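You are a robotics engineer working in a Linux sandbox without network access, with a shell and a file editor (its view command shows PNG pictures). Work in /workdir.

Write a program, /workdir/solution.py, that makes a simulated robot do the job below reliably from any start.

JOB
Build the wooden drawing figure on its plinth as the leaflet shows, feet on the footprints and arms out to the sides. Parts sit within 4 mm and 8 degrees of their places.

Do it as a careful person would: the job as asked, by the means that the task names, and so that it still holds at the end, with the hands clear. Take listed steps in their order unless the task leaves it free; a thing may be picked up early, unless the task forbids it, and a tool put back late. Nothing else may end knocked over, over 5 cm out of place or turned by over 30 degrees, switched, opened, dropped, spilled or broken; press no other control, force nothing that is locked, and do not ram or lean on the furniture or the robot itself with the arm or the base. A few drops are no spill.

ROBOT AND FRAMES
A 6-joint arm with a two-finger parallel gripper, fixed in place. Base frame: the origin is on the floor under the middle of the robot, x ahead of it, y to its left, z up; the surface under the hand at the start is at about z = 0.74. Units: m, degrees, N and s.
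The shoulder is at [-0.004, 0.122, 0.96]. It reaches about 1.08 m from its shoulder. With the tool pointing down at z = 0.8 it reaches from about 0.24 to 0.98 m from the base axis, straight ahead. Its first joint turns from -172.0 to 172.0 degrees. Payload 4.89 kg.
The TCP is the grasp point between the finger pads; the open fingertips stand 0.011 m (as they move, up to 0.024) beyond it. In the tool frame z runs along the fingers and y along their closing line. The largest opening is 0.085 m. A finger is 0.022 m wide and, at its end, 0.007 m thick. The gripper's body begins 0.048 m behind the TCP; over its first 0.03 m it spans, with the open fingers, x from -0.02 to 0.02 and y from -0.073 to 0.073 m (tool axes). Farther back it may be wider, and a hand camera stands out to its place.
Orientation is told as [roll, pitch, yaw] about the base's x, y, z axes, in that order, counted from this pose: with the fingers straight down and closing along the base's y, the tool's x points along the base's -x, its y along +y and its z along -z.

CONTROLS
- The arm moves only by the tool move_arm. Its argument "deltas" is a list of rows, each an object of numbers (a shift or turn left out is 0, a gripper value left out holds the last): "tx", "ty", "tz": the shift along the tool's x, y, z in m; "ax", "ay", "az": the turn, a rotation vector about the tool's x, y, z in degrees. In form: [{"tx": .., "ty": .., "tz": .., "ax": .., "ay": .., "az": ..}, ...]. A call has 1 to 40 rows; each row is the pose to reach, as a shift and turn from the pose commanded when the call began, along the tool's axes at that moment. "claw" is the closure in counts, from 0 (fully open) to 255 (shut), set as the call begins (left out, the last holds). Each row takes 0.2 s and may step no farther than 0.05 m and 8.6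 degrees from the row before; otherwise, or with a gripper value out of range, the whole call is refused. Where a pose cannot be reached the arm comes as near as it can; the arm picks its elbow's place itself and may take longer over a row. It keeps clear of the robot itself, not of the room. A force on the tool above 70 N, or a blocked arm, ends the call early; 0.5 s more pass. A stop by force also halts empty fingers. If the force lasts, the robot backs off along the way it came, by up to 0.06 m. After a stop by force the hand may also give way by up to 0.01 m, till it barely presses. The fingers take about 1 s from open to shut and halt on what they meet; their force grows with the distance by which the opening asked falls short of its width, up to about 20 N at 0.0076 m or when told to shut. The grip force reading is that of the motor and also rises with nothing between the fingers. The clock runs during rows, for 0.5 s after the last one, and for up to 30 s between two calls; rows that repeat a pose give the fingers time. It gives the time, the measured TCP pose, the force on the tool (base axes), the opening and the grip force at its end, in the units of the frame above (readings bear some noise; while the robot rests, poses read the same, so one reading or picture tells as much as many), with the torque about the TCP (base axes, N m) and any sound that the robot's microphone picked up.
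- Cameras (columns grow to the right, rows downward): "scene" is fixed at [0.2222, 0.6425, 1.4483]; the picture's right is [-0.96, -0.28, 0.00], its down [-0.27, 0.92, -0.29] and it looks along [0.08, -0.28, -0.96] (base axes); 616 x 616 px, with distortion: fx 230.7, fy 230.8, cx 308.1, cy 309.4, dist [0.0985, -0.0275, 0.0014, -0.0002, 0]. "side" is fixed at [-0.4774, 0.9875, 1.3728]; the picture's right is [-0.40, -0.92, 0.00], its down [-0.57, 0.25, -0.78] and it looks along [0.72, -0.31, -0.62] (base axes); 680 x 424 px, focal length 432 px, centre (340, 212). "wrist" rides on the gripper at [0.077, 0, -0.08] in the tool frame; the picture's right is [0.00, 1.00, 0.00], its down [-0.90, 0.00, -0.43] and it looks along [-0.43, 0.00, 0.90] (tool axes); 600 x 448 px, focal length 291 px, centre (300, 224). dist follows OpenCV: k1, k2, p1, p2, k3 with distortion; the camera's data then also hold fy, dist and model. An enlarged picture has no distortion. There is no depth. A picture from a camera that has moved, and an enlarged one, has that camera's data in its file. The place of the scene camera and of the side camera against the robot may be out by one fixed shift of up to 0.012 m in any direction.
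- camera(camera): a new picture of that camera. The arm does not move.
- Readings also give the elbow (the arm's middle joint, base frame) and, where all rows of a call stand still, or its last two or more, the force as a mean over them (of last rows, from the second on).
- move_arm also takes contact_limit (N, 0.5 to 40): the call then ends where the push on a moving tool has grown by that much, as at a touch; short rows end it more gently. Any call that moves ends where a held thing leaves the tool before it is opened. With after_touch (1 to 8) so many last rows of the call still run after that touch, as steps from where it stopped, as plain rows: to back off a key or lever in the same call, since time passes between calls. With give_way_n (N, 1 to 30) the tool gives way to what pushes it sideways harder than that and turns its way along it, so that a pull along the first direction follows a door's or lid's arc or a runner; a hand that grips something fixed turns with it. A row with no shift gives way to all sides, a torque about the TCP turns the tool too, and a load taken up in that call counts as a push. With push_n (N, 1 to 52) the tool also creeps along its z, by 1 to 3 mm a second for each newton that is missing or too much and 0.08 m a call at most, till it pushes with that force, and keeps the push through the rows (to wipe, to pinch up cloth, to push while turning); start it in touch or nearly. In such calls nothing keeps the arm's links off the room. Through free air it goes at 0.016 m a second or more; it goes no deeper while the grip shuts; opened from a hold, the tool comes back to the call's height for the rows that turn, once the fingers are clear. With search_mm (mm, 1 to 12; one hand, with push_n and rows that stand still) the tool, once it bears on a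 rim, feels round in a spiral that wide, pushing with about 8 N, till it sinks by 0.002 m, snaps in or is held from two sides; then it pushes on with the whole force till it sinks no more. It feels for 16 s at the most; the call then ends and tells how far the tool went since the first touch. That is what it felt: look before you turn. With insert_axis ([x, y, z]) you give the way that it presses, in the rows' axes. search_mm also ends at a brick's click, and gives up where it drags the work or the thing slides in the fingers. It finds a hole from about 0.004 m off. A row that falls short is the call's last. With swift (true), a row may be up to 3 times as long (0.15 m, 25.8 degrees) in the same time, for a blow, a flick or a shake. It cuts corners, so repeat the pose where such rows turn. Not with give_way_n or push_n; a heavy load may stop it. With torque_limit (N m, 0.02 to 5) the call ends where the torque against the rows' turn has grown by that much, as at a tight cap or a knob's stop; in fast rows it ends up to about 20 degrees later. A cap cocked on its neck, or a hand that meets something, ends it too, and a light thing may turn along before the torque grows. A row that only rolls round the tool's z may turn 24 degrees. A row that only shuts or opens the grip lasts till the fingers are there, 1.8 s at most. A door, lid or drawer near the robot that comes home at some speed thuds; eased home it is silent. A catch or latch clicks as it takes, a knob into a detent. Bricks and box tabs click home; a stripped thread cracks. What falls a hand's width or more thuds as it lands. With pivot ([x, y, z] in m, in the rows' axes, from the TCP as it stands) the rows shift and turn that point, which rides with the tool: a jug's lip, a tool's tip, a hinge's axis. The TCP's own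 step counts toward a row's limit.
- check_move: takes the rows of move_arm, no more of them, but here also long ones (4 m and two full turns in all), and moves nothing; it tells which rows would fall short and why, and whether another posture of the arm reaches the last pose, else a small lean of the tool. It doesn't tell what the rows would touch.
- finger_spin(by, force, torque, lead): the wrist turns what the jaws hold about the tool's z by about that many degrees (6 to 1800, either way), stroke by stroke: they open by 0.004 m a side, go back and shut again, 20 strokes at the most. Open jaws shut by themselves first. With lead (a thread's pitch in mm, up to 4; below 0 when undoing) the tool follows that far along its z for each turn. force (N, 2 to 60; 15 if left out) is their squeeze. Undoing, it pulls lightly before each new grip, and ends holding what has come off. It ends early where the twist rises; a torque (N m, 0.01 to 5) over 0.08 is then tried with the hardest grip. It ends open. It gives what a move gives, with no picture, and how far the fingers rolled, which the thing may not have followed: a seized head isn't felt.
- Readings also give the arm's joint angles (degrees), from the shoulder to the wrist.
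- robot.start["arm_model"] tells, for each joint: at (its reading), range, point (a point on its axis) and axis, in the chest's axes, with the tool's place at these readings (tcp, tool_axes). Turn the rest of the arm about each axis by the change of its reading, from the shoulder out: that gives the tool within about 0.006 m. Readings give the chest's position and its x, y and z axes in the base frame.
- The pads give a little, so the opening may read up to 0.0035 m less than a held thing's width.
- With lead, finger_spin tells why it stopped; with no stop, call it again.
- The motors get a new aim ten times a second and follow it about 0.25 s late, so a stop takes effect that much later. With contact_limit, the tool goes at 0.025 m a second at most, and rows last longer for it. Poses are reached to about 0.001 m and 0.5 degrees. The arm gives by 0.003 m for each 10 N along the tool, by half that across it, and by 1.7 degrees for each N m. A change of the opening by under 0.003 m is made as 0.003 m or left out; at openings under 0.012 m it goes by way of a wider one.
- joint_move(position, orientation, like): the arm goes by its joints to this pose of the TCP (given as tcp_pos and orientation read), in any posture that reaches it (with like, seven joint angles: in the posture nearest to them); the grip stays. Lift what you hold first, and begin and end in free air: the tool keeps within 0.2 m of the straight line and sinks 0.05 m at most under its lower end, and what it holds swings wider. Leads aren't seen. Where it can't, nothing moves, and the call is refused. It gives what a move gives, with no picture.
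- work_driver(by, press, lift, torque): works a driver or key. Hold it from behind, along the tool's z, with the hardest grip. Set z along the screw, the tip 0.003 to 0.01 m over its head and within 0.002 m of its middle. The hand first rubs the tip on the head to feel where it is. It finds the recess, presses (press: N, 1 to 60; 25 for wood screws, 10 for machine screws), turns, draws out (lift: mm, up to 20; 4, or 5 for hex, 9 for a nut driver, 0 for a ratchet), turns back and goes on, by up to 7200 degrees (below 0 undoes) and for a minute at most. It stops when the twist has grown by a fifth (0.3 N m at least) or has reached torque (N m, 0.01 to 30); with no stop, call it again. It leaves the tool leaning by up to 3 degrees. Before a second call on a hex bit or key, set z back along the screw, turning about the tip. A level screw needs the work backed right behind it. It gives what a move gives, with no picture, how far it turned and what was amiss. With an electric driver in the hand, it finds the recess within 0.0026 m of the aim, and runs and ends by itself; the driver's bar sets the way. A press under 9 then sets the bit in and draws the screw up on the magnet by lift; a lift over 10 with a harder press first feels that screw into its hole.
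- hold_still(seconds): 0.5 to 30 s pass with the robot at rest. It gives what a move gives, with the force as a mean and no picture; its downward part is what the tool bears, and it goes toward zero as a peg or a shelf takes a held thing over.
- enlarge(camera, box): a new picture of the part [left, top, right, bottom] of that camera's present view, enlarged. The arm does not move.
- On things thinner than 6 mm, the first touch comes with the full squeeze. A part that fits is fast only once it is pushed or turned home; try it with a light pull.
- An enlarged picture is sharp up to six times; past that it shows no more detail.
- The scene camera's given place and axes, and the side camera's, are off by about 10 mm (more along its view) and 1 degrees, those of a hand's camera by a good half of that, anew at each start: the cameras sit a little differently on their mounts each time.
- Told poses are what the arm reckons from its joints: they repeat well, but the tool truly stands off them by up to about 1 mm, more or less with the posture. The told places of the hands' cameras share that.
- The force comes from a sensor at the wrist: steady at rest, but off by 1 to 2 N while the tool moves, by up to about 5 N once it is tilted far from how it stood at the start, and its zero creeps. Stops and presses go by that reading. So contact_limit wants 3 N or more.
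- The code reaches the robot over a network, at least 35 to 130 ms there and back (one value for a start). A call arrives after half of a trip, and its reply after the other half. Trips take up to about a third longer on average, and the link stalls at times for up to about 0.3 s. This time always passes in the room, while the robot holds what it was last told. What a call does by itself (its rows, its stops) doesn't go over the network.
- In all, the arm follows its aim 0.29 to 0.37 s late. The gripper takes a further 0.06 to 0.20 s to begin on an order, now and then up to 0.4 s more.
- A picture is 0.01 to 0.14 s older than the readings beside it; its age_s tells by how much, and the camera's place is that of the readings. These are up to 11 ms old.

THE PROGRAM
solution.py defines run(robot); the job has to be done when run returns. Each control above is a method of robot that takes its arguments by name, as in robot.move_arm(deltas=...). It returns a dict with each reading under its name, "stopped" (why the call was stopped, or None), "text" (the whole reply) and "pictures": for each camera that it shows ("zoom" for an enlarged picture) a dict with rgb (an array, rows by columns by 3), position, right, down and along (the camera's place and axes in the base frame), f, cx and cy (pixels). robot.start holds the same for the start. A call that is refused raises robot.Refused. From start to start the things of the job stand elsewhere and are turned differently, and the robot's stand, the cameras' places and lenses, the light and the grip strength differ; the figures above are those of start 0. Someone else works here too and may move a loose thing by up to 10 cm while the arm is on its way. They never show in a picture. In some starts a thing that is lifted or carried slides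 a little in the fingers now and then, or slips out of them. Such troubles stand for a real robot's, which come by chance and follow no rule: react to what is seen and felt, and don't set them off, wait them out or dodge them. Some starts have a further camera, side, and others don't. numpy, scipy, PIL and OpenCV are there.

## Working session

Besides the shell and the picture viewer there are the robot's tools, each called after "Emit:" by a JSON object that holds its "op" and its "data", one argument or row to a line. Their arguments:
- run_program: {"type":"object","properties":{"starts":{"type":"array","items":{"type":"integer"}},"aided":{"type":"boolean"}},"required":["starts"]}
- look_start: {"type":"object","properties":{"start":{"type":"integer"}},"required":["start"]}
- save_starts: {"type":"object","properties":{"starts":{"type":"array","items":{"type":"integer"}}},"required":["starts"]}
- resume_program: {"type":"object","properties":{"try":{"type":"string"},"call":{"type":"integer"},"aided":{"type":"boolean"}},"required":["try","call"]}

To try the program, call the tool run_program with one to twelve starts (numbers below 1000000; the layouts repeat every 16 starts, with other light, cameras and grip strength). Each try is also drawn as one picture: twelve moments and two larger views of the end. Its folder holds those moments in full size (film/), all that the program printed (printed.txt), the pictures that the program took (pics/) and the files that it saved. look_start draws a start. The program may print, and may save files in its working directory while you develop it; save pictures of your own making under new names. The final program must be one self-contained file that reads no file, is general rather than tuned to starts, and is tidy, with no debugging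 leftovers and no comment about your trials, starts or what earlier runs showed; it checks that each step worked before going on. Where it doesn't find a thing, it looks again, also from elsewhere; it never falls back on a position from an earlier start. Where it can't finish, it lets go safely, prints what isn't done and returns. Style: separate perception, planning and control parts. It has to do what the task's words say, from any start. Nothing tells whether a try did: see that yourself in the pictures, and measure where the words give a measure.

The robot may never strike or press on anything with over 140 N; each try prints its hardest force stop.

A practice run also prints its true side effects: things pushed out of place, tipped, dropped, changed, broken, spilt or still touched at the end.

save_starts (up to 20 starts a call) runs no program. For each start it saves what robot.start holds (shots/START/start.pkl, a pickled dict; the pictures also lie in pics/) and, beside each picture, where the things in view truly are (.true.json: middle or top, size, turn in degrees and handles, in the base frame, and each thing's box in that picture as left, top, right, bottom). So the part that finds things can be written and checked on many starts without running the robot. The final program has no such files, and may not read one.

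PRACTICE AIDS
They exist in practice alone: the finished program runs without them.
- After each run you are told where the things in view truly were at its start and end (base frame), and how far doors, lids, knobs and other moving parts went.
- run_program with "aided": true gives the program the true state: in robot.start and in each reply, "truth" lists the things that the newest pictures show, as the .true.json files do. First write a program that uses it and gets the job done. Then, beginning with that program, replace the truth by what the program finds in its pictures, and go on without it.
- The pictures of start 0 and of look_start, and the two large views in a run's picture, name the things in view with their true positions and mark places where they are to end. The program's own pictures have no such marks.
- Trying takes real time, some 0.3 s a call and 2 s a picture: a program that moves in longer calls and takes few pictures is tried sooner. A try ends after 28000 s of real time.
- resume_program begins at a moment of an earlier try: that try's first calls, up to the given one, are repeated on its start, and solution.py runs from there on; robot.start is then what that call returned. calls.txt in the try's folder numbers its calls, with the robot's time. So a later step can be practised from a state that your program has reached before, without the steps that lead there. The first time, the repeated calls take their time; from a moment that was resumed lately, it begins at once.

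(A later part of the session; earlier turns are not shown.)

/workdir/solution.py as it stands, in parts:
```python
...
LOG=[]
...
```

View /workdir/v/a.png

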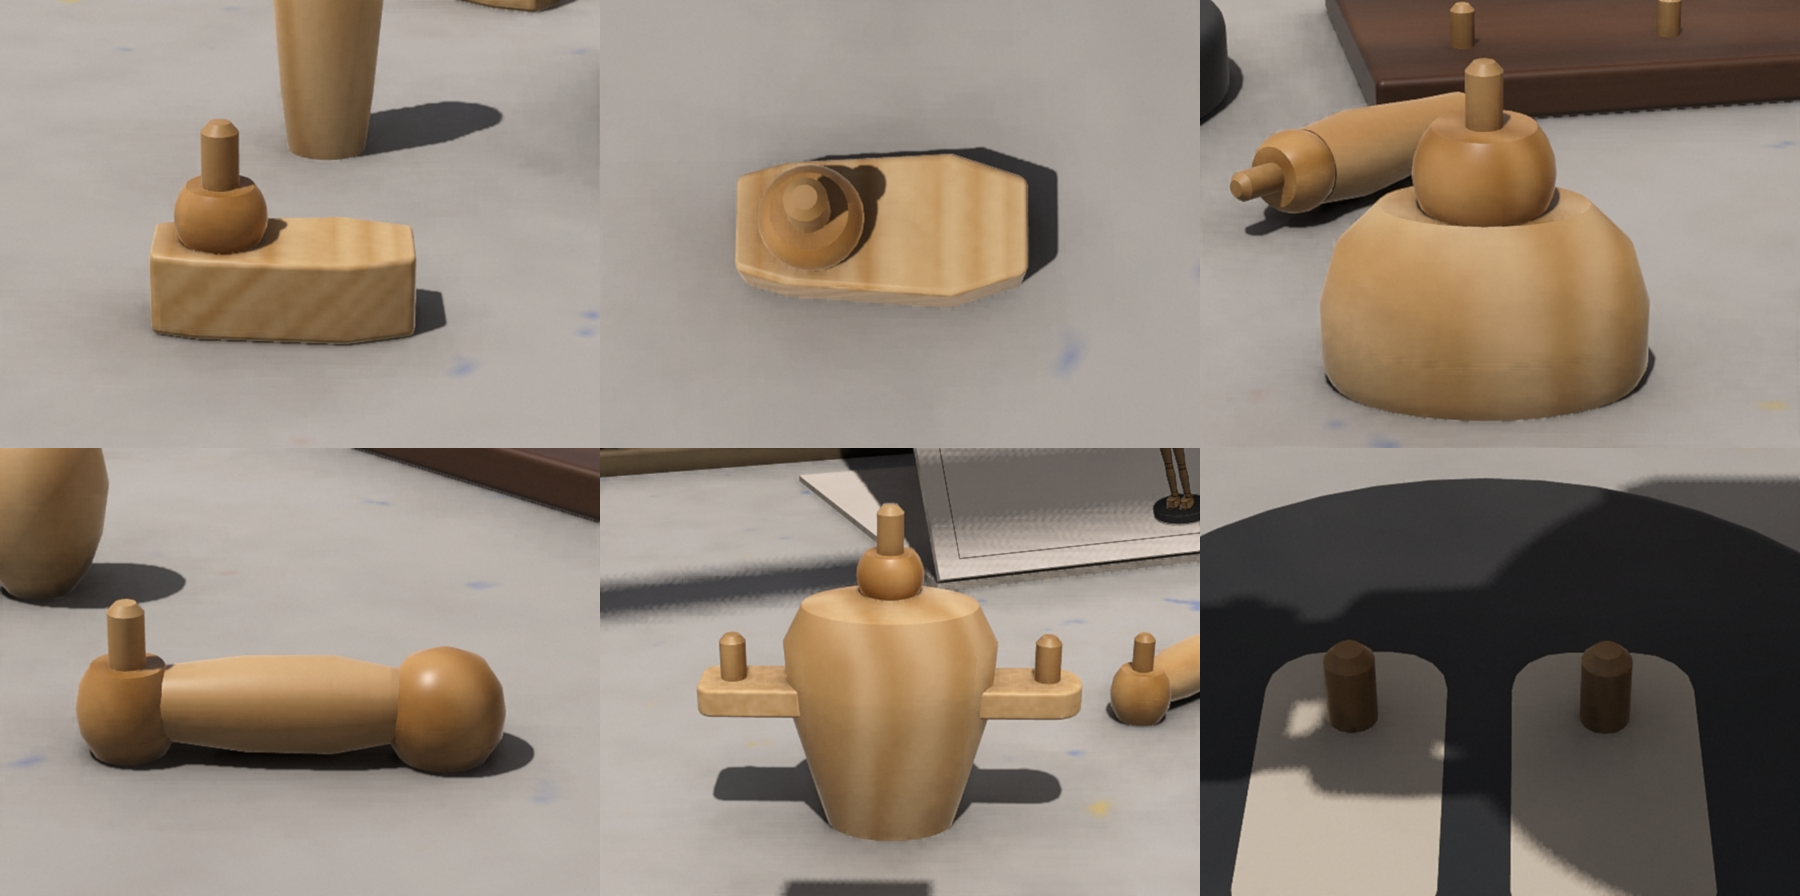

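```bash
cd /workdir
cat > fit0.py <<'EOF'
import numpy as np, cv2
from scipy.spatial.transform import Rotation as Rot
from scipy.ndimage import uniform_filter1d
def rv(v): return Rot.from_rotvec(v).as_matrix()
class Cam:
    def __init__(s, q):
        s.rgb = q['rgb'].astype(np.float32); s.o = np.array(q['position'], float)
        A = np.array([q['right'], q['down'], q['along']], float).T
        s.A = Rot.from_matrix(A).as_matrix(); s.f, s.cx, s.cy = q['f'], q['cx']-.5, q['cy']-.5
    def project(s, X, m):
        A = s.A @ rv(m[3:]); o = s.o + s.A @ m[:3]
        d = (X - o) @ A
        return d[..., :2] / d[..., 2:] * s.f + [s.cx, s.cy]
    def ray(s, uv, m):
        A = s.A @ rv(m[3:]); o = s.o + s.A @ m[:3]
        d = np.concatenate([(np.asarray(uv, float) - [s.cx, s.cy]) / s.f, np.ones(np.shape(uv)[:-1] + (1,))], -1)
        return o, d @ A.T
N = 48
TH = np.arange(N) * 2 * np.pi / N
def loft(secs, x=0, y=0, ratio=1):
    return np.concatenate([np.c_[x + r * np.cos(TH), y + r * ratio * np.sin(TH), np.full(N, z)] for z, r in secs])
def ball(x, y, zc, r, z0, z1, n=9):
    a = np.linspace(np.arcsin(np.clip((z0 - zc) / r, -1, 1)), np.arcsin(np.clip((z1 - zc) / r, -1, 1)), n)
    return loft(zip(zc + r * np.sin(a), r * np.cos(a)), x, y)
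def rrect(x, y, w, l, r, z):
    a = np.linspace(0, np.pi / 2, 7); out = []
    for k, (sx, sy) in enumerate([(1, 1), (-1, 1), (-1, -1), (1, -1)]):
        out.append(np.c_[x + sx * (w / 2 - r) + r * np.cos(a + k * np.pi / 2), y + sy * (l / 2 - r) + r * np.sin(a + k * np.pi / 2), np.full(7, z)])
    return np.concatenate(out)
def outline(uvs, which, spacing=4, margin=3):
    hulls = [cv2.convexHull(u.astype(np.float32), returnPoints=False).ravel() for u in uvs]
    off = np.cumsum([0] + [len(u) for u in uvs]); out = []
    geo = []
    for u, h in zip(uvs, hulls):
        a = u[h]; e = np.roll(a, -1, 0) - a; L = np.linalg.norm(e, axis=1) + 1e-9
        n = np.c_[e[:, 1], -e[:, 0]] / L[:, None]
        if np.sum(n * (a - a.mean(0))) < 0: n = -n
        geo.append((a, L, n))
    for k, others in which:
        h = hulls[k]; a, L, n = geo[k]
        c = np.r_[0, np.cumsum(L)]; s = np.arange(spacing / 2, c[-1], spacing)
        i = np.searchsorted(c, s) - 1; fr = (s - c[i]) / L[i]; j = (i + 1) % len(h)
        p = a[i] + fr[:, None] * (a[j] - a[i]); keep = np.ones(len(s), bool)
        for o in others:
            if o == k: continue
            ao, Lo, no = geo[o]
            keep &= ((p + margin * n[i]) @ no.T - np.sum(ao * no, 1)).max(1) > margin * .7
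            keep &= (p @ no.T - np.sum(ao * no, 1)).max(1) > 0
        out.append((off[k] + h[i][keep], off[k] + h[j][keep], fr[keep], p[keep], n[i][keep], np.full(keep.sum(), k)))
    return [np.concatenate(z) for z in zip(*out)]
def find_edges(cam, p, n, kind, reach, w=3):
    t = np.arange(-reach - 2 * w, reach + 2 * w + 1.)
    q = (p[:, None] + n[:, None] * t[None, :, None]).astype(np.float32)
    H, W = cam.rgb.shape[:2]
    ok = (q[..., 0].min(1) > 0) & (q[..., 1].min(1) > 0) & (q[..., 0].max(1) < W - 1) & (q[..., 1].max(1) < H - 1)
    tan = np.c_[-n[:, 1], n[:, 0]].astype(np.float32)[:, None]
    c = sum(cv2.remap(cam.rgb, q + k * tan, None, cv2.INTER_LINEAR) for k in (-1.5, 0, 1.5)) / 3
    lg = np.log(c + 6)
    if kind == 'wood': f = np.clip((lg[..., 1] - lg[..., 2] - .08) / .25, 0, 1)
    elif kind == 'light': f = lg.mean(-1)
    else: f = -lg.mean(-1)
    cs = np.cumsum(np.pad(f, ((0, 0), (1, 0))), 1)
    k = np.arange(2 * w, len(t) - 2 * w)
    sc = ((cs[:, k] - cs[:, k - w]) - (cs[:, k + w + 1] - cs[:, k + 1])) / w
    b = (sc * (1 - .3 * (t[k] / reach) ** 2)).argmax(1); r = np.arange(len(p)); best = sc[r, b]; b = k[b]
    win = c[r[:, None], b[:, None] + np.arange(-w - 1, w + 2)]
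    fg, bg = win[:, :2].mean(1), win[:, -2:].mean(1); d = fg - bg
    al = np.clip(np.einsum('nkc,nc->nk', win[:, 2:-2] - bg[:, None], d) / (np.sum(d * d, 1)[:, None] + 1e-6), 0, 1)
    e = t[b] + al.sum(1) - al.shape[1] / 2
    return e, ok & (best > .35)
def fit(cams, model, x0, free, kinds, reaches=(30, 15, 8, 5, 4, 4), prior=None, verbose=True):
    """model(x) -> (pieces in world, mount)"""
    x = np.array(x0, float); free = np.array(free)
    for reach in reaches:
        obs = []
        for ci, cam in enumerate(cams):
            P, m = model(x, ci); uvs = [cam.project(p, m) for p in P]
            for kind, which in kinds:
                ia, ib, fr, p, n, k = outline(uvs, which)
                e, ok = find_edges(cam, p, n, kind, reach)
                obs.append((ci, ia[ok], ib[ok], fr[ok], (p + e[:, None] * n)[ok], n[ok]))
        def res(x):
            out = []; cache = {}
            for ci, ia, ib, fr, p, n in obs:
                if ci not in cache:
                    P, m = model(x, ci); cache[ci] = cams[ci].project(np.concatenate(P), m)
                u = cache[ci]; u = u[ia] + fr[:, None] * (u[ib] - u[ia])
                out.append(np.sum((u - p) * n, 1))
            return np.concatenate(out)
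        r = res(x); J = np.array([(res(x + 1e-6 * (np.arange(len(x)) == i)) - r) / 1e-6 for i in free]).T
        dx = np.zeros(len(free)); pr = np.full(len(free), 1 / .01) if prior is None else 1 / np.array(prior)[free]
        for it in range(10):
            rr = r + J @ dx; s = max(1.5 * np.median(np.abs(rr)), .3); w = 1 / (1 + (rr / (2 * s)) ** 2) ** 2 / 9
            Hh = J.T @ (w[:, None] * J) + np.diag(pr ** 2)
            dx = -np.linalg.solve(Hh, J.T @ (w * r) + pr ** 2 * (x - x0)[free])
        x[free] += dx
    if verbose: print('n', len(r), 'mad px', np.median(np.abs(rr)).round(3))
    return x, obs, np.sqrt(np.diag(np.linalg.inv(Hh)))
def draw(cams, model, x, kinds, obs=None):
    ims = []
    for ci, cam in enumerate(cams):
        im = cam.rgb[:, :, ::-1].astype(np.uint8).copy(); P, m = model(x, ci); uvs = [cam.project(p, m) for p in P]
        for kind, which in kinds:
            for u in outline(uvs, which, 3, .5)[3]:
                i, j = np.round(u).astype(int)
                if 0 <= i < im.shape[1] and 0 <= j < im.shape[0]: im[j, i] = (255, 0, 0) if kind == 'wood' else (0, 0, 255)
        ims.append(im[::-1, ::-1])
    return ims
EOF
cat > cal0.py <<'EOF'
from fit0 import *
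import pickle
np.set_printoptions(precision=3, suppress=True, linewidth=150)
L,T=pickle.load(open('runs/004_start6/log.pkl','rb'))
cams=[Cam(L[i][1]) for i in range(11)]
names='m0 m1 m2 m3 m4 m5 x y z yaw R bev fx fy fw fl fr px py ph pr pc pt'.split()
x0=np.array([0,0,0,0,0,0,.237,.746,.74,np.radians(-45),.062,.002,.015,0,.023,.045,.006,.015,.012,.01,.003,.0015,.0017])
def model(x,ci):
    d=dict(zip(names,x)); R=d['R'];b=d['bev']
    P=[loft([(0,R),(.02-b,R),(.02-.29*b,R-.29*b),(.02,R-b)])]
    P+=[rrect(s*d['fx'],d['fy'],d['fw'],d['fl'],d['fr'],.02) for s in(-1,1)]
    P+=[loft([(.02,d['pr']),(.02+d['ph']-d['pc'],d['pr']),(.02+d['ph'],d['pt'])],s*d['px'],d['py']) for s in(-1,1)]
    Rm=rv([0,0,x[9]])
    return [p@Rm.T+x[6:9] for p in P], x[:6]
kinds=[('dark',[(0,[])]),('light',[(1,[3,4]),(2,[3,4])])]
x,obs,sd=fit(cams,model,x0,range(10),kinds,reaches=(40,30,20))
x,obs,sd=fit(cams,model,x,range(17),kinds,reaches=(15,8,5,4))
kinds.append(('wood',[(3,[]),(4,[])]))
x,obs,sd=fit(cams,model,x,range(23),kinds,reaches=(12,8,5,4))
for n,v,s in zip(names,x,sd): print(n,round(v*1000,2),round(s*1000,2))
np.save('mount004.npy',x[:6])
ims=draw(cams,model,x,kinds)
cv2.imwrite('v/a.png',np.vstack([np.hstack([ims[i] for i in r]) for r in [(0,4),(6,10)]]))
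EOF
time python3 cal0.py
```

```text
n 4781 mad px 1.04
n 4689 mad px 0.374
n 5250 mad px 0.358
m0 -3.9 0.16
m1 -0.25 0.2
m2 -5.19 0.75
m3 0.51 0.76
m4 6.6 0.68
m5 -7.15 1.57
x 235.74 0.04
y 745.15 0.04
z 740.31 0.11
yaw -780.15 1.98
R 61.36 0.22
bev 3.62 0.17
fx 14.89 0.06
fy -3.29 0.06
fw 22.03 0.09
fl 47.01 0.19
fr 7.18 0.17
px 14.87 0.07
py 8.19 0.08
ph 10.38 0.96
pr 2.9 0.04
pc 1.39 0.95
pt 1.62 1.06
real	0m1.946s
user	0m2.703s
sys	0m0.184s
```

View /workdir/v/a.png

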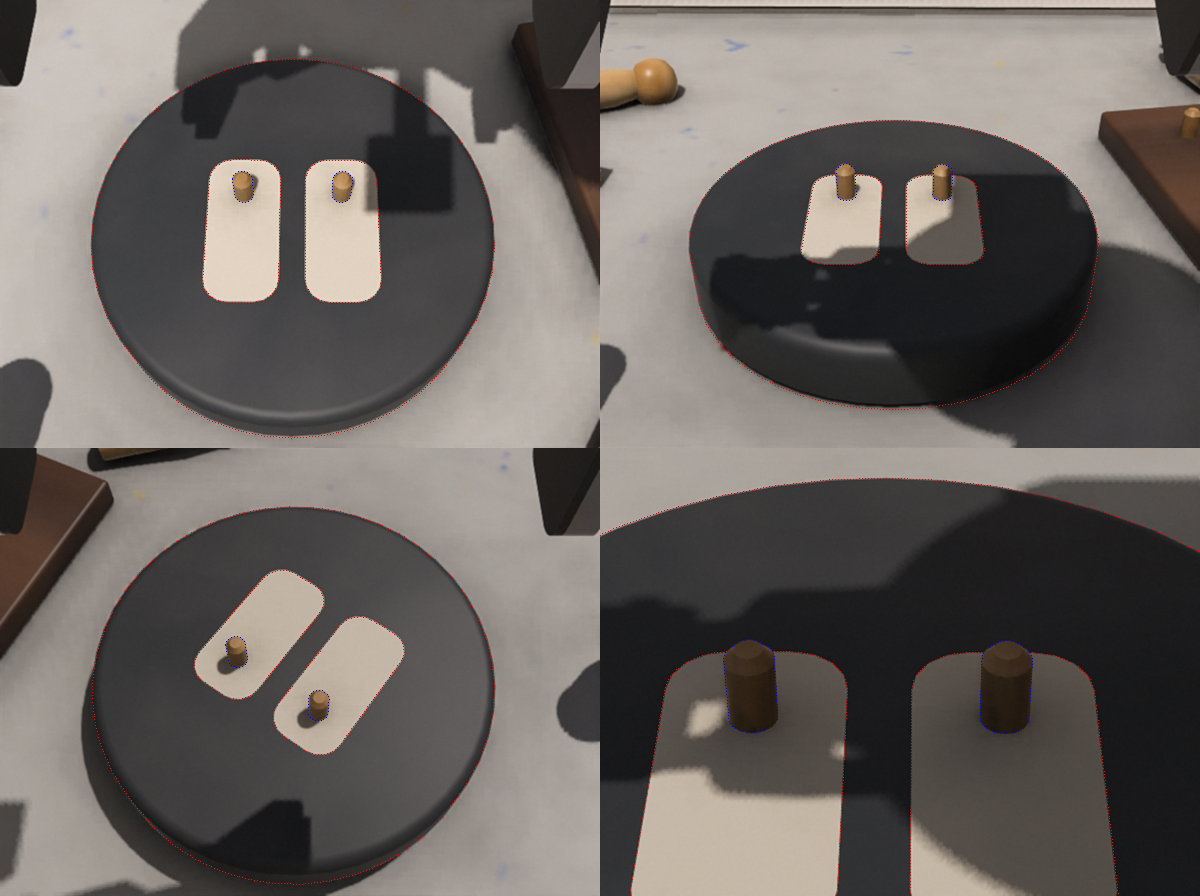

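```bash
cd /workdir && cat > cal0.py <<'EOF'
from fit0 import *
import pickle
np.set_printoptions(precision=3, suppress=True, linewidth=150)
L,T=pickle.load(open('runs/004_start6/log.pkl','rb'))
cams=[Cam(L[i][1]) for i in range(11)]
f0=[c.f for c in cams]
names='m0 m1 m2 m3 m4 m5 x y z yaw R bev fx fy fw fl fr px py ph pr pc pt bb H fz fs'.split()
x0=np.array([-.0039,0,-.005,0,.0066,-.007,.2357,.7451,.74,np.radians(-45),.062,.003,.015,-.0033,.022,.047,.007,.015,.0082,.01,.003,.0015,.0017,.003,.02,0.0002,0])
def model(x,ci):
    d=dict(zip(names,x)); R=d['R'];b=d['bev'];bb=d['bb'];H=d['H']
    cams[ci].f=f0[ci]*(1+d['fs'])
    P=[loft([(0,R-bb),(.29*bb,R-.29*bb),(bb,R),(H-b,R),(H-.29*b,R-.29*b),(H,R-b)])]
    P+=[rrect(s*d['fx'],d['fy'],d['fw'],d['fl'],d['fr'],H+d['fz']) for s in(-1,1)]
    P+=[loft([(H,d['pr']),(H+d['ph']-d['pc'],d['pr']),(H+d['ph'],d['pt'])],s*d['px'],d['py']) for s in(-1,1)]
    Rm=rv([0,0,x[9]])
    return [p@Rm.T+x[6:9] for p in P], x[:6]
kinds=[('dark',[(0,[])]),('light',[(1,[3,4]),(2,[3,4])]),('wood',[(3,[]),(4,[])])]
for fixed in (['fs','H'],['H'],['fs','H','R'],['H','R']):
    x,obs,sd=fit(cams,model,x0,[i for i,n in enumerate(names) if n not in fixed],kinds,reaches=(12,8,5,4,4))
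    print(fixed,' '.join(f'{n}={v*1000:.2f}' for n,v in zip(names,x)))
    if fixed==['fs','H']: np.save('mount004.npy',x[:6])
EOF
time python3 cal0.py
```

```text
n 5283 mad px 0.327
['fs', 'H'] m0=-4.00 m1=-0.09 m2=-6.01 m3=0.82 m4=7.00 m5=-6.50 x=235.79 y=745.20 z=739.72 yaw=-780.88 R=61.55 bev=2.45 fx=14.93 fy=-3.41 fw=22.10 fl=47.12 fr=7.23 px=14.92 py=8.13 ph=11.13 pr=2.89 pc=1.36 pt=1.60 bb=1.73 H=20.00 fz=0.77 fs=0.00
n 5280 mad px 0.307
['H'] m0=-4.05 m1=-0.26 m2=-7.56 m3=0.00 m4=7.23 m5=-6.52 x=235.79 y=745.21 z=739.87 yaw=-780.90 R=61.33 bev=2.74 fx=14.88 fy=-3.40 fw=22.02 fl=46.94 fr=7.19 px=14.87 py=8.08 ph=10.90 pr=2.88 pc=1.28 pt=1.69 bb=1.52 H=20.00 fz=0.64 fs=10.93
n 5284 mad px 0.338
['fs', 'H', 'R'] m0=-4.13 m1=-0.14 m2=-7.48 m3=0.73 m4=7.49 m5=-7.03 x=235.79 y=745.20 z=739.61 yaw=-780.35 R=62.00 bev=2.49 fx=15.03 fy=-3.45 fw=22.25 fl=47.41 fr=7.30 px=15.04 py=8.15 ph=11.32 pr=2.91 pc=1.48 pt=1.48 bb=1.83 H=20.00 fz=0.83 fs=0.00
n 5284 mad px 0.336
['H', 'R'] m0=-4.21 m1=-0.21 m2=-8.66 m3=0.43 m4=7.83 m5=-7.27 x=235.80 y=745.20 z=739.66 yaw=-780.12 R=62.00 bev=2.66 fx=15.03 fy=-3.46 fw=22.25 fl=47.39 fr=7.30 px=15.04 py=8.14 ph=11.25 pr=2.91 pc=1.47 pt=1.49 bb=1.74 H=20.00 fz=0.78 fs=5.57
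real	0m3.185s
user	0m5.303s
sys	0m0.128s
```

```bash
cd /workdir && cat > rect0.py <<'EOF'
from fit0 import *
import pickle
L,T=pickle.load(open('runs/004_start6/log.pkl','rb'))
m=np.array([-4.1,-.14,-7.1,.75,7.4,-6.9])/1000
out=[]
for i,w,h in [(15,.016,.085),(35,.016,.085),(31,.014,.085),(32,.014,.085),(23,.02,.085),(19,.03,.085),(20,.02,.085),(39,.02,.085)]:
    n,q,a,X=L[i]; cam=Cam(q); X=np.array(X)-[.0012,.0008,0]; z0=.752 if 'fore' in n else .74
    r=-cam.A[:,0].copy(); r[2]=0; r/=np.linalg.norm(r)
    s=1e-4/1.0*1.25
    u=np.arange(-w,w,s); v=np.arange(h-.005,-.005,-s)
    P=np.r_[X[:2],z0]+u[None,:,None]*r+v[:,None,None]*np.array([0,0,1.])
    im=cv2.remap(cam.rgb,cam.project(P,m).astype(np.float32),None,cv2.INTER_LINEAR).astype(np.uint8)[:,:,::-1].copy()
    for z in range(0,80,10):
        j=int((h-.005-z/1000)/s); im[j,::3]=(255,0,0); cv2.putText(im,str(z),(0,j-2),0,.4,(255,0,0))
    for x in range(-30,31,5):
        k=int((w+x/1000)/s)
        if 0<=k<im.shape[1]: im[::6,k]=(0,0,255) if x%10==0 else (0,160,0)
    out.append(im)
cv2.imwrite('v/a.png',np.hstack(out[:6]))
EOF
python3 rect0.py
```

```text
(no output)
```

View /workdir/v/a.png

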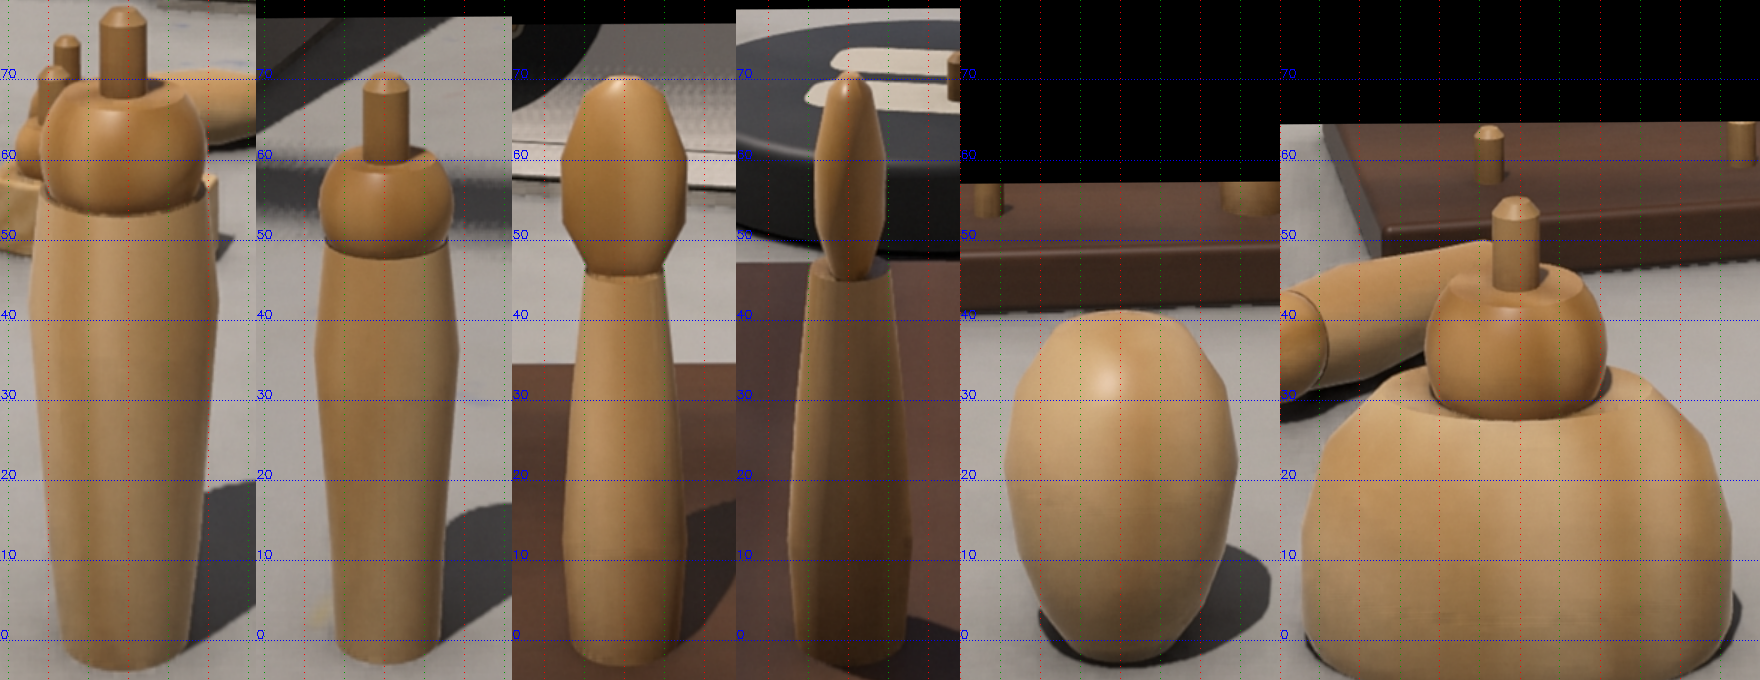

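```bash
cd /workdir && cat > shape0.py <<'EOF'
from fit0 import *
import pickle,sys
L,T=pickle.load(open('runs/004_start6/log.pkl','rb'))
m=np.array([-4.1,-.14,-7.1,.75,7.4,-6.9])/1000
def peg(d,x,y,z): return loft([(z,d['pr']),(z+d['ph']-d['pc'],d['pr']),(z+d['ph'],d['pt'])],x,y)
PG=dict(pr=2.95,ph=10,pc=1.4,pt=1.6)
def secs(d,n): return [(d.get(f'z{i}',0),d[f'r{i}']) for i in range(n)]
def leg(d): return [loft(secs(d,3)),ball(0,0,d['bz'],d['br'],d['z2'],d['top']),peg(d,0,0,d['top'])]
def foot(d):
    pts=[(s*d[f'w{i}'],d[f'y{i}'],z) for i in range(4) for s in(-1,1) for z in (0,d['h'])]
    return [np.array(pts,float),ball(0,0,d['bz'],d['br'],d['h'],d['top']),peg(d,0,0,d['top'])]
def ell(d,n): return np.concatenate([loft([(d.get(f'z{i}',0),d[f'r{i}'])],ratio=d[f'b{i}']/d[f'r{i}']) for i in range(n)])
def pelvis(d): return [ell(d,4),ball(0,0,d['bz'],d['br'],d['z3'],d['top']),peg(d,0,0,d['top'])]
def head(d): return [loft(secs(d,6))]
def fore(d): return [loft(secs(d,3)),np.concatenate([loft([(d[f'h{i}'],d[f'a{i}'])],ratio=d[f'b{i}']/d[f'a{i}']) for i in range(5)])]
def chest(d): return [ell(d,5),ball(0,0,d['bz'],d['br'],d['z4'],d['top']),peg(d,0,0,d['top']),np.r_[rrect(0,0,2*d['sl'],2*d['sw'],d['sr'],d['s0']),rrect(0,0,2*d['sl'],2*d['sw'],d['sr'],d['s1'])],peg(d,d['sx'],0,d['s1']),peg(d,-d['sx'],0,d['s1'])]
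def upper(d):
    bar=loft([(d[f'x{i}'],d[f'r{i}']) for i in range(4)])[:,[2,1,0]]+[0,0,d['az']]
    return [ball(0,0,d['sz'],d['sr'],0,d['st'],13),bar,ball(d['ex'],0,d['bz'],d['br'],0,d['top'],11),peg(d,d['ex'],0,d['top'])]
S={'thigh':(leg,range(15,19),dict(r0=8,z1=42,r1=12,z2=57,r2=10.5,bz=61.5,br=10.5,top=68,**PG),0,0),
'shin':(leg,range(35,39),dict(r0=6.8,z1=36,r1=9,z2=50,r2=7.6,bz=54.5,br=8.4,top=60,**PG),1,0),
'head':(head,range(23,27),dict(r0=6,z1=4,r1=9.5,z2=12,r2=13,z3=22,r3=14.6,z4=32,r4=13,z5=39,r5=7.5),0,0),
'pelvis':(pelvis,range(19,23),dict(r0=26,b0=15.5,z1=10,r1=27,b1=16,z2=24,r2=24,b2=14.5,z3=32,r3=17,b3=11,bz=36.5,br=11.3,top=44,**PG),0,0),
'forearm':(fore,range(31,35),dict(r0=7,z1=12,r1=7.8,z2=47,r2=5,h0=46,a0=4.5,b0=2.5,h1=52,a1=7.8,b1=4.2,h2=60,a2=7.8,b2=4.2,h3=68,a3=4.8,b3=2.6,h4=70,a4=2,b4=1.2),0,0),
'foot':(foot,range(11,15),dict(w0=7,y0=11.5,w1=9,y1=5,w2=10.5,y2=-20,w3=6.5,y3=-30.5,h=13,bz=19,br=7.5,top=23.5,**PG),1,9.5),
'chest':(chest,range(39,43),dict(r0=14,b0=10.5,z1=14,r1=18,b1=13,z2=32,r2=23,b2=16,z3=45,r3=24,b3=16,z4=56,r4=20,b4=13,bz=62,br=7.5,top=67.5,sl=44,sw=8,sr=5,s0=31,s1=38,sx=36,**PG),0,0),
'upper arm':(upper,range(27,31),dict(sz=9,sr=10,st=18.9,az=9,x0=6,r0=6,x1=18,r1=7.8,x2=32,r2=7.8,x3=46,r3=6.2,ex=52,bz=8.5,br=8.5,top=16,**PG),1,-26)}
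ims=[]
for name,(fn,idx,d0,k,off) in S.items():
    cams=[Cam(L[i][1]) for i in idx]; t=T[name][k]; yaw=np.radians(t['yaw'])
    c=np.array(t['centre'][:2])-[.0012,.0008]
    for flip in ([0,np.pi] if name in('foot','upper arm') else [0]):
      o=rv([0,0,yaw+flip])@([0,off/1000,0] if name=='foot' else [off/1000,0,0])
      keys=list(d0); n=len(keys)
      x0=np.r_[c+o[:2],t['foot_top_z'][0]-.0003,yaw+flip,np.array(list(d0.values()))/1000,np.zeros(2*len(cams))]
      def model(x,ci):
        P=fn(dict(zip(keys,x[4:4+n]))); R=rv([0,0,x[3]])
        return [p@R.T+x[:3] for p in P], m+np.r_[x[4+n+2*ci:6+n+2*ci],0,0,0,0]
      K=len(fn(d0)); kinds=[('wood',[(i,range(K)) for i in range(K)])]
      prior=np.r_[.01,.01,.0002,.1,[.002]*n,[.0003]*(2*len(cams))]
      if flip==0 and name in('foot','upper arm') or name not in ('foot','upper arm') or True:
        x,obs,sd=fit(cams,model,x0,[0,1,3],kinds,reaches=(30,20),prior=prior,verbose=False)
        x1=x.copy()
        x,obs,sd=fit(cams,model,x1,range(len(x)),kinds,reaches=(20,12,8,5,4,4,4),prior=prior)
        print(name,flip,np.round(x[:3]*1000,1),np.degrees(x[3]).round(1),' '.join(f'{a}={v*1000:.2f}' for a,v in zip(keys,x[4:])),'off',np.round(x[4+n:]*1000,1))
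        if flip==0: dr=draw(cams,model,x,kinds); ims.append(dr)
pickle.dump(ims,open('v/ims.pkl','wb'))
cv2.imwrite('v/a.png',np.vstack([np.hstack([ims[i][j] for i,j in r]) for r in [[(5,0),(5,3),(3,0)],[(7,1),(6,1),(6,0)]]]))
EOF
time python3 shape0.py
```

```text
n 655 mad px 0.391
thigh 0 [111.7 752.9 739.9] -123.5 r0=8.01 z1=41.59 r1=11.96 z2=56.72 r2=10.23 bz=61.24 br=10.32 top=68.38 pr=2.93 ph=10.32 pc=1.42 pt=1.72 off [-0.1 -0.2  0.  -0.3  0.1  0.   0.1  0.1]
n 623 mad px 0.34
shin 0 [546.8 561.1 739.8] 161.5 r0=6.20 z1=36.25 r1=9.04 z2=50.12 r2=7.74 bz=54.62 br=8.39 top=60.15 pr=2.90 ph=10.34 pc=1.12 pt=2.17 off [-0.1  0.1 -0.2 -0.2  0.  -0.1  0.   0.2]
n 622 mad px 0.355
head 0 [293.4 501.5 739.7] 140.4 r0=5.74 z1=3.91 r1=9.40 z2=12.02 r2=12.82 z3=21.96 r3=14.64 z4=31.45 r4=13.30 z5=38.72 r5=8.45 off [-0.2  0.1  0.1 -0.1  0.   0.   0.2  0. ]
n 794 mad px 0.402
pelvis 0 [214.9 551.7 739.9] -46.8 r0=26.23 b0=15.03 z1=11.90 r1=26.99 b1=16.32 z2=23.99 r2=24.22 b2=14.51 z3=31.19 r3=17.14 b3=10.40 bz=36.70 br=11.34 top=44.52 pr=2.92 ph=10.15 pc=1.34 pt=1.87 off [-0.3 -0.3 -0.1 -0.3  0.1  0.1  0.3 -0. ]
n 596 mad px 0.394
forearm 0 [410.2 602.3 751.8] -33.6 r0=6.72 z1=13.27 r1=7.92 z2=46.69 r2=5.17 h0=46.14 a0=4.30 b0=2.41 h1=52.55 a1=7.65 b1=4.37 h2=60.39 a2=7.98 b2=4.57 h3=68.55 a3=4.96 b3=2.80 h4=70.49 a4=2.15 b4=1.38 off [-0.3  0.1 -0.1 -0.2  0.1 -0.1  0.3 -0.1]
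n 780 mad px 0.379
foot 0 [ 81.3 673.5 739.8] 81.1 w0=5.93 y0=10.82 w1=7.77 y1=4.54 w2=9.51 y2=-19.94 w3=5.90 y3=-30.94 h=14.44 bz=18.49 br=7.35 top=23.70 pr=2.92 ph=10.25 pc=1.45 pt=1.71 off [ 0.   0.1 -0.4 -0.3  0.   0.1  0.  -0.5]
n 555 mad px 0.442
foot 3.141592653589793 [ 99.4 671.1 739.6] 261.0 w0=5.89 y0=12.73 w1=9.37 y1=2.30 w2=8.07 y2=-20.77 w3=6.09 y3=-29.08 h=14.44 bz=18.71 br=6.67 top=23.01 pr=4.17 ph=9.57 pc=1.46 pt=1.41 off [ 0.   0.   0.1 -0.   0.   0.3 -0.  -0.1]
n 840 mad px 0.322
chest 0 [111.  960.6 739.7] -66.1 r0=14.86 b0=9.21 z1=13.68 r1=18.88 b1=12.94 z2=31.82 r2=23.61 b2=15.82 z3=46.23 r3=24.45 b3=16.75 z4=55.65 r4=19.89 b4=13.57 bz=62.38 br=7.60 top=67.33 sl=43.72 sw=8.02 sr=4.32 s0=30.89 s1=37.15 sx=36.02 pr=2.99 ph=10.82 pc=1.53 pt=1.70 off [-0.1 -0.1 -0.1 -0.1  0.   0.1 -0.   0.1]
n 856 mad px 0.43
upper arm 0 [389.1 444.4 739.7] -165.2 sz=8.61 sr=9.88 st=18.27 az=8.95 x0=6.05 r0=5.75 x1=17.88 r1=8.01 x2=31.77 r2=7.79 x3=45.98 r3=6.05 ex=50.99 bz=7.83 br=8.51 top=15.95 pr=2.94 ph=10.16 pc=1.24 pt=1.68 off [-0.4 -0.1  0.1  0.1  0.2  0.1  0.2  0.1]
n 811 mad px 0.434
upper arm 3.141592653589793 [339.9 431.5 739.7] 14.7 sz=7.11 sr=8.55 st=18.90 az=8.89 x0=6.02 r0=6.18 x1=18.70 r1=7.76 x2=32.82 r2=8.01 x3=45.89 r3=5.60 ex=50.91 bz=8.61 br=9.90 top=16.72 pr=2.29 ph=10.00 pc=1.40 pt=1.60 off [-0.5  0.1  0.1  0.   0.2 -0.1  0.2  0.2]
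real	0m4.566s
user	0m5.294s
sys	0m0.136s
```

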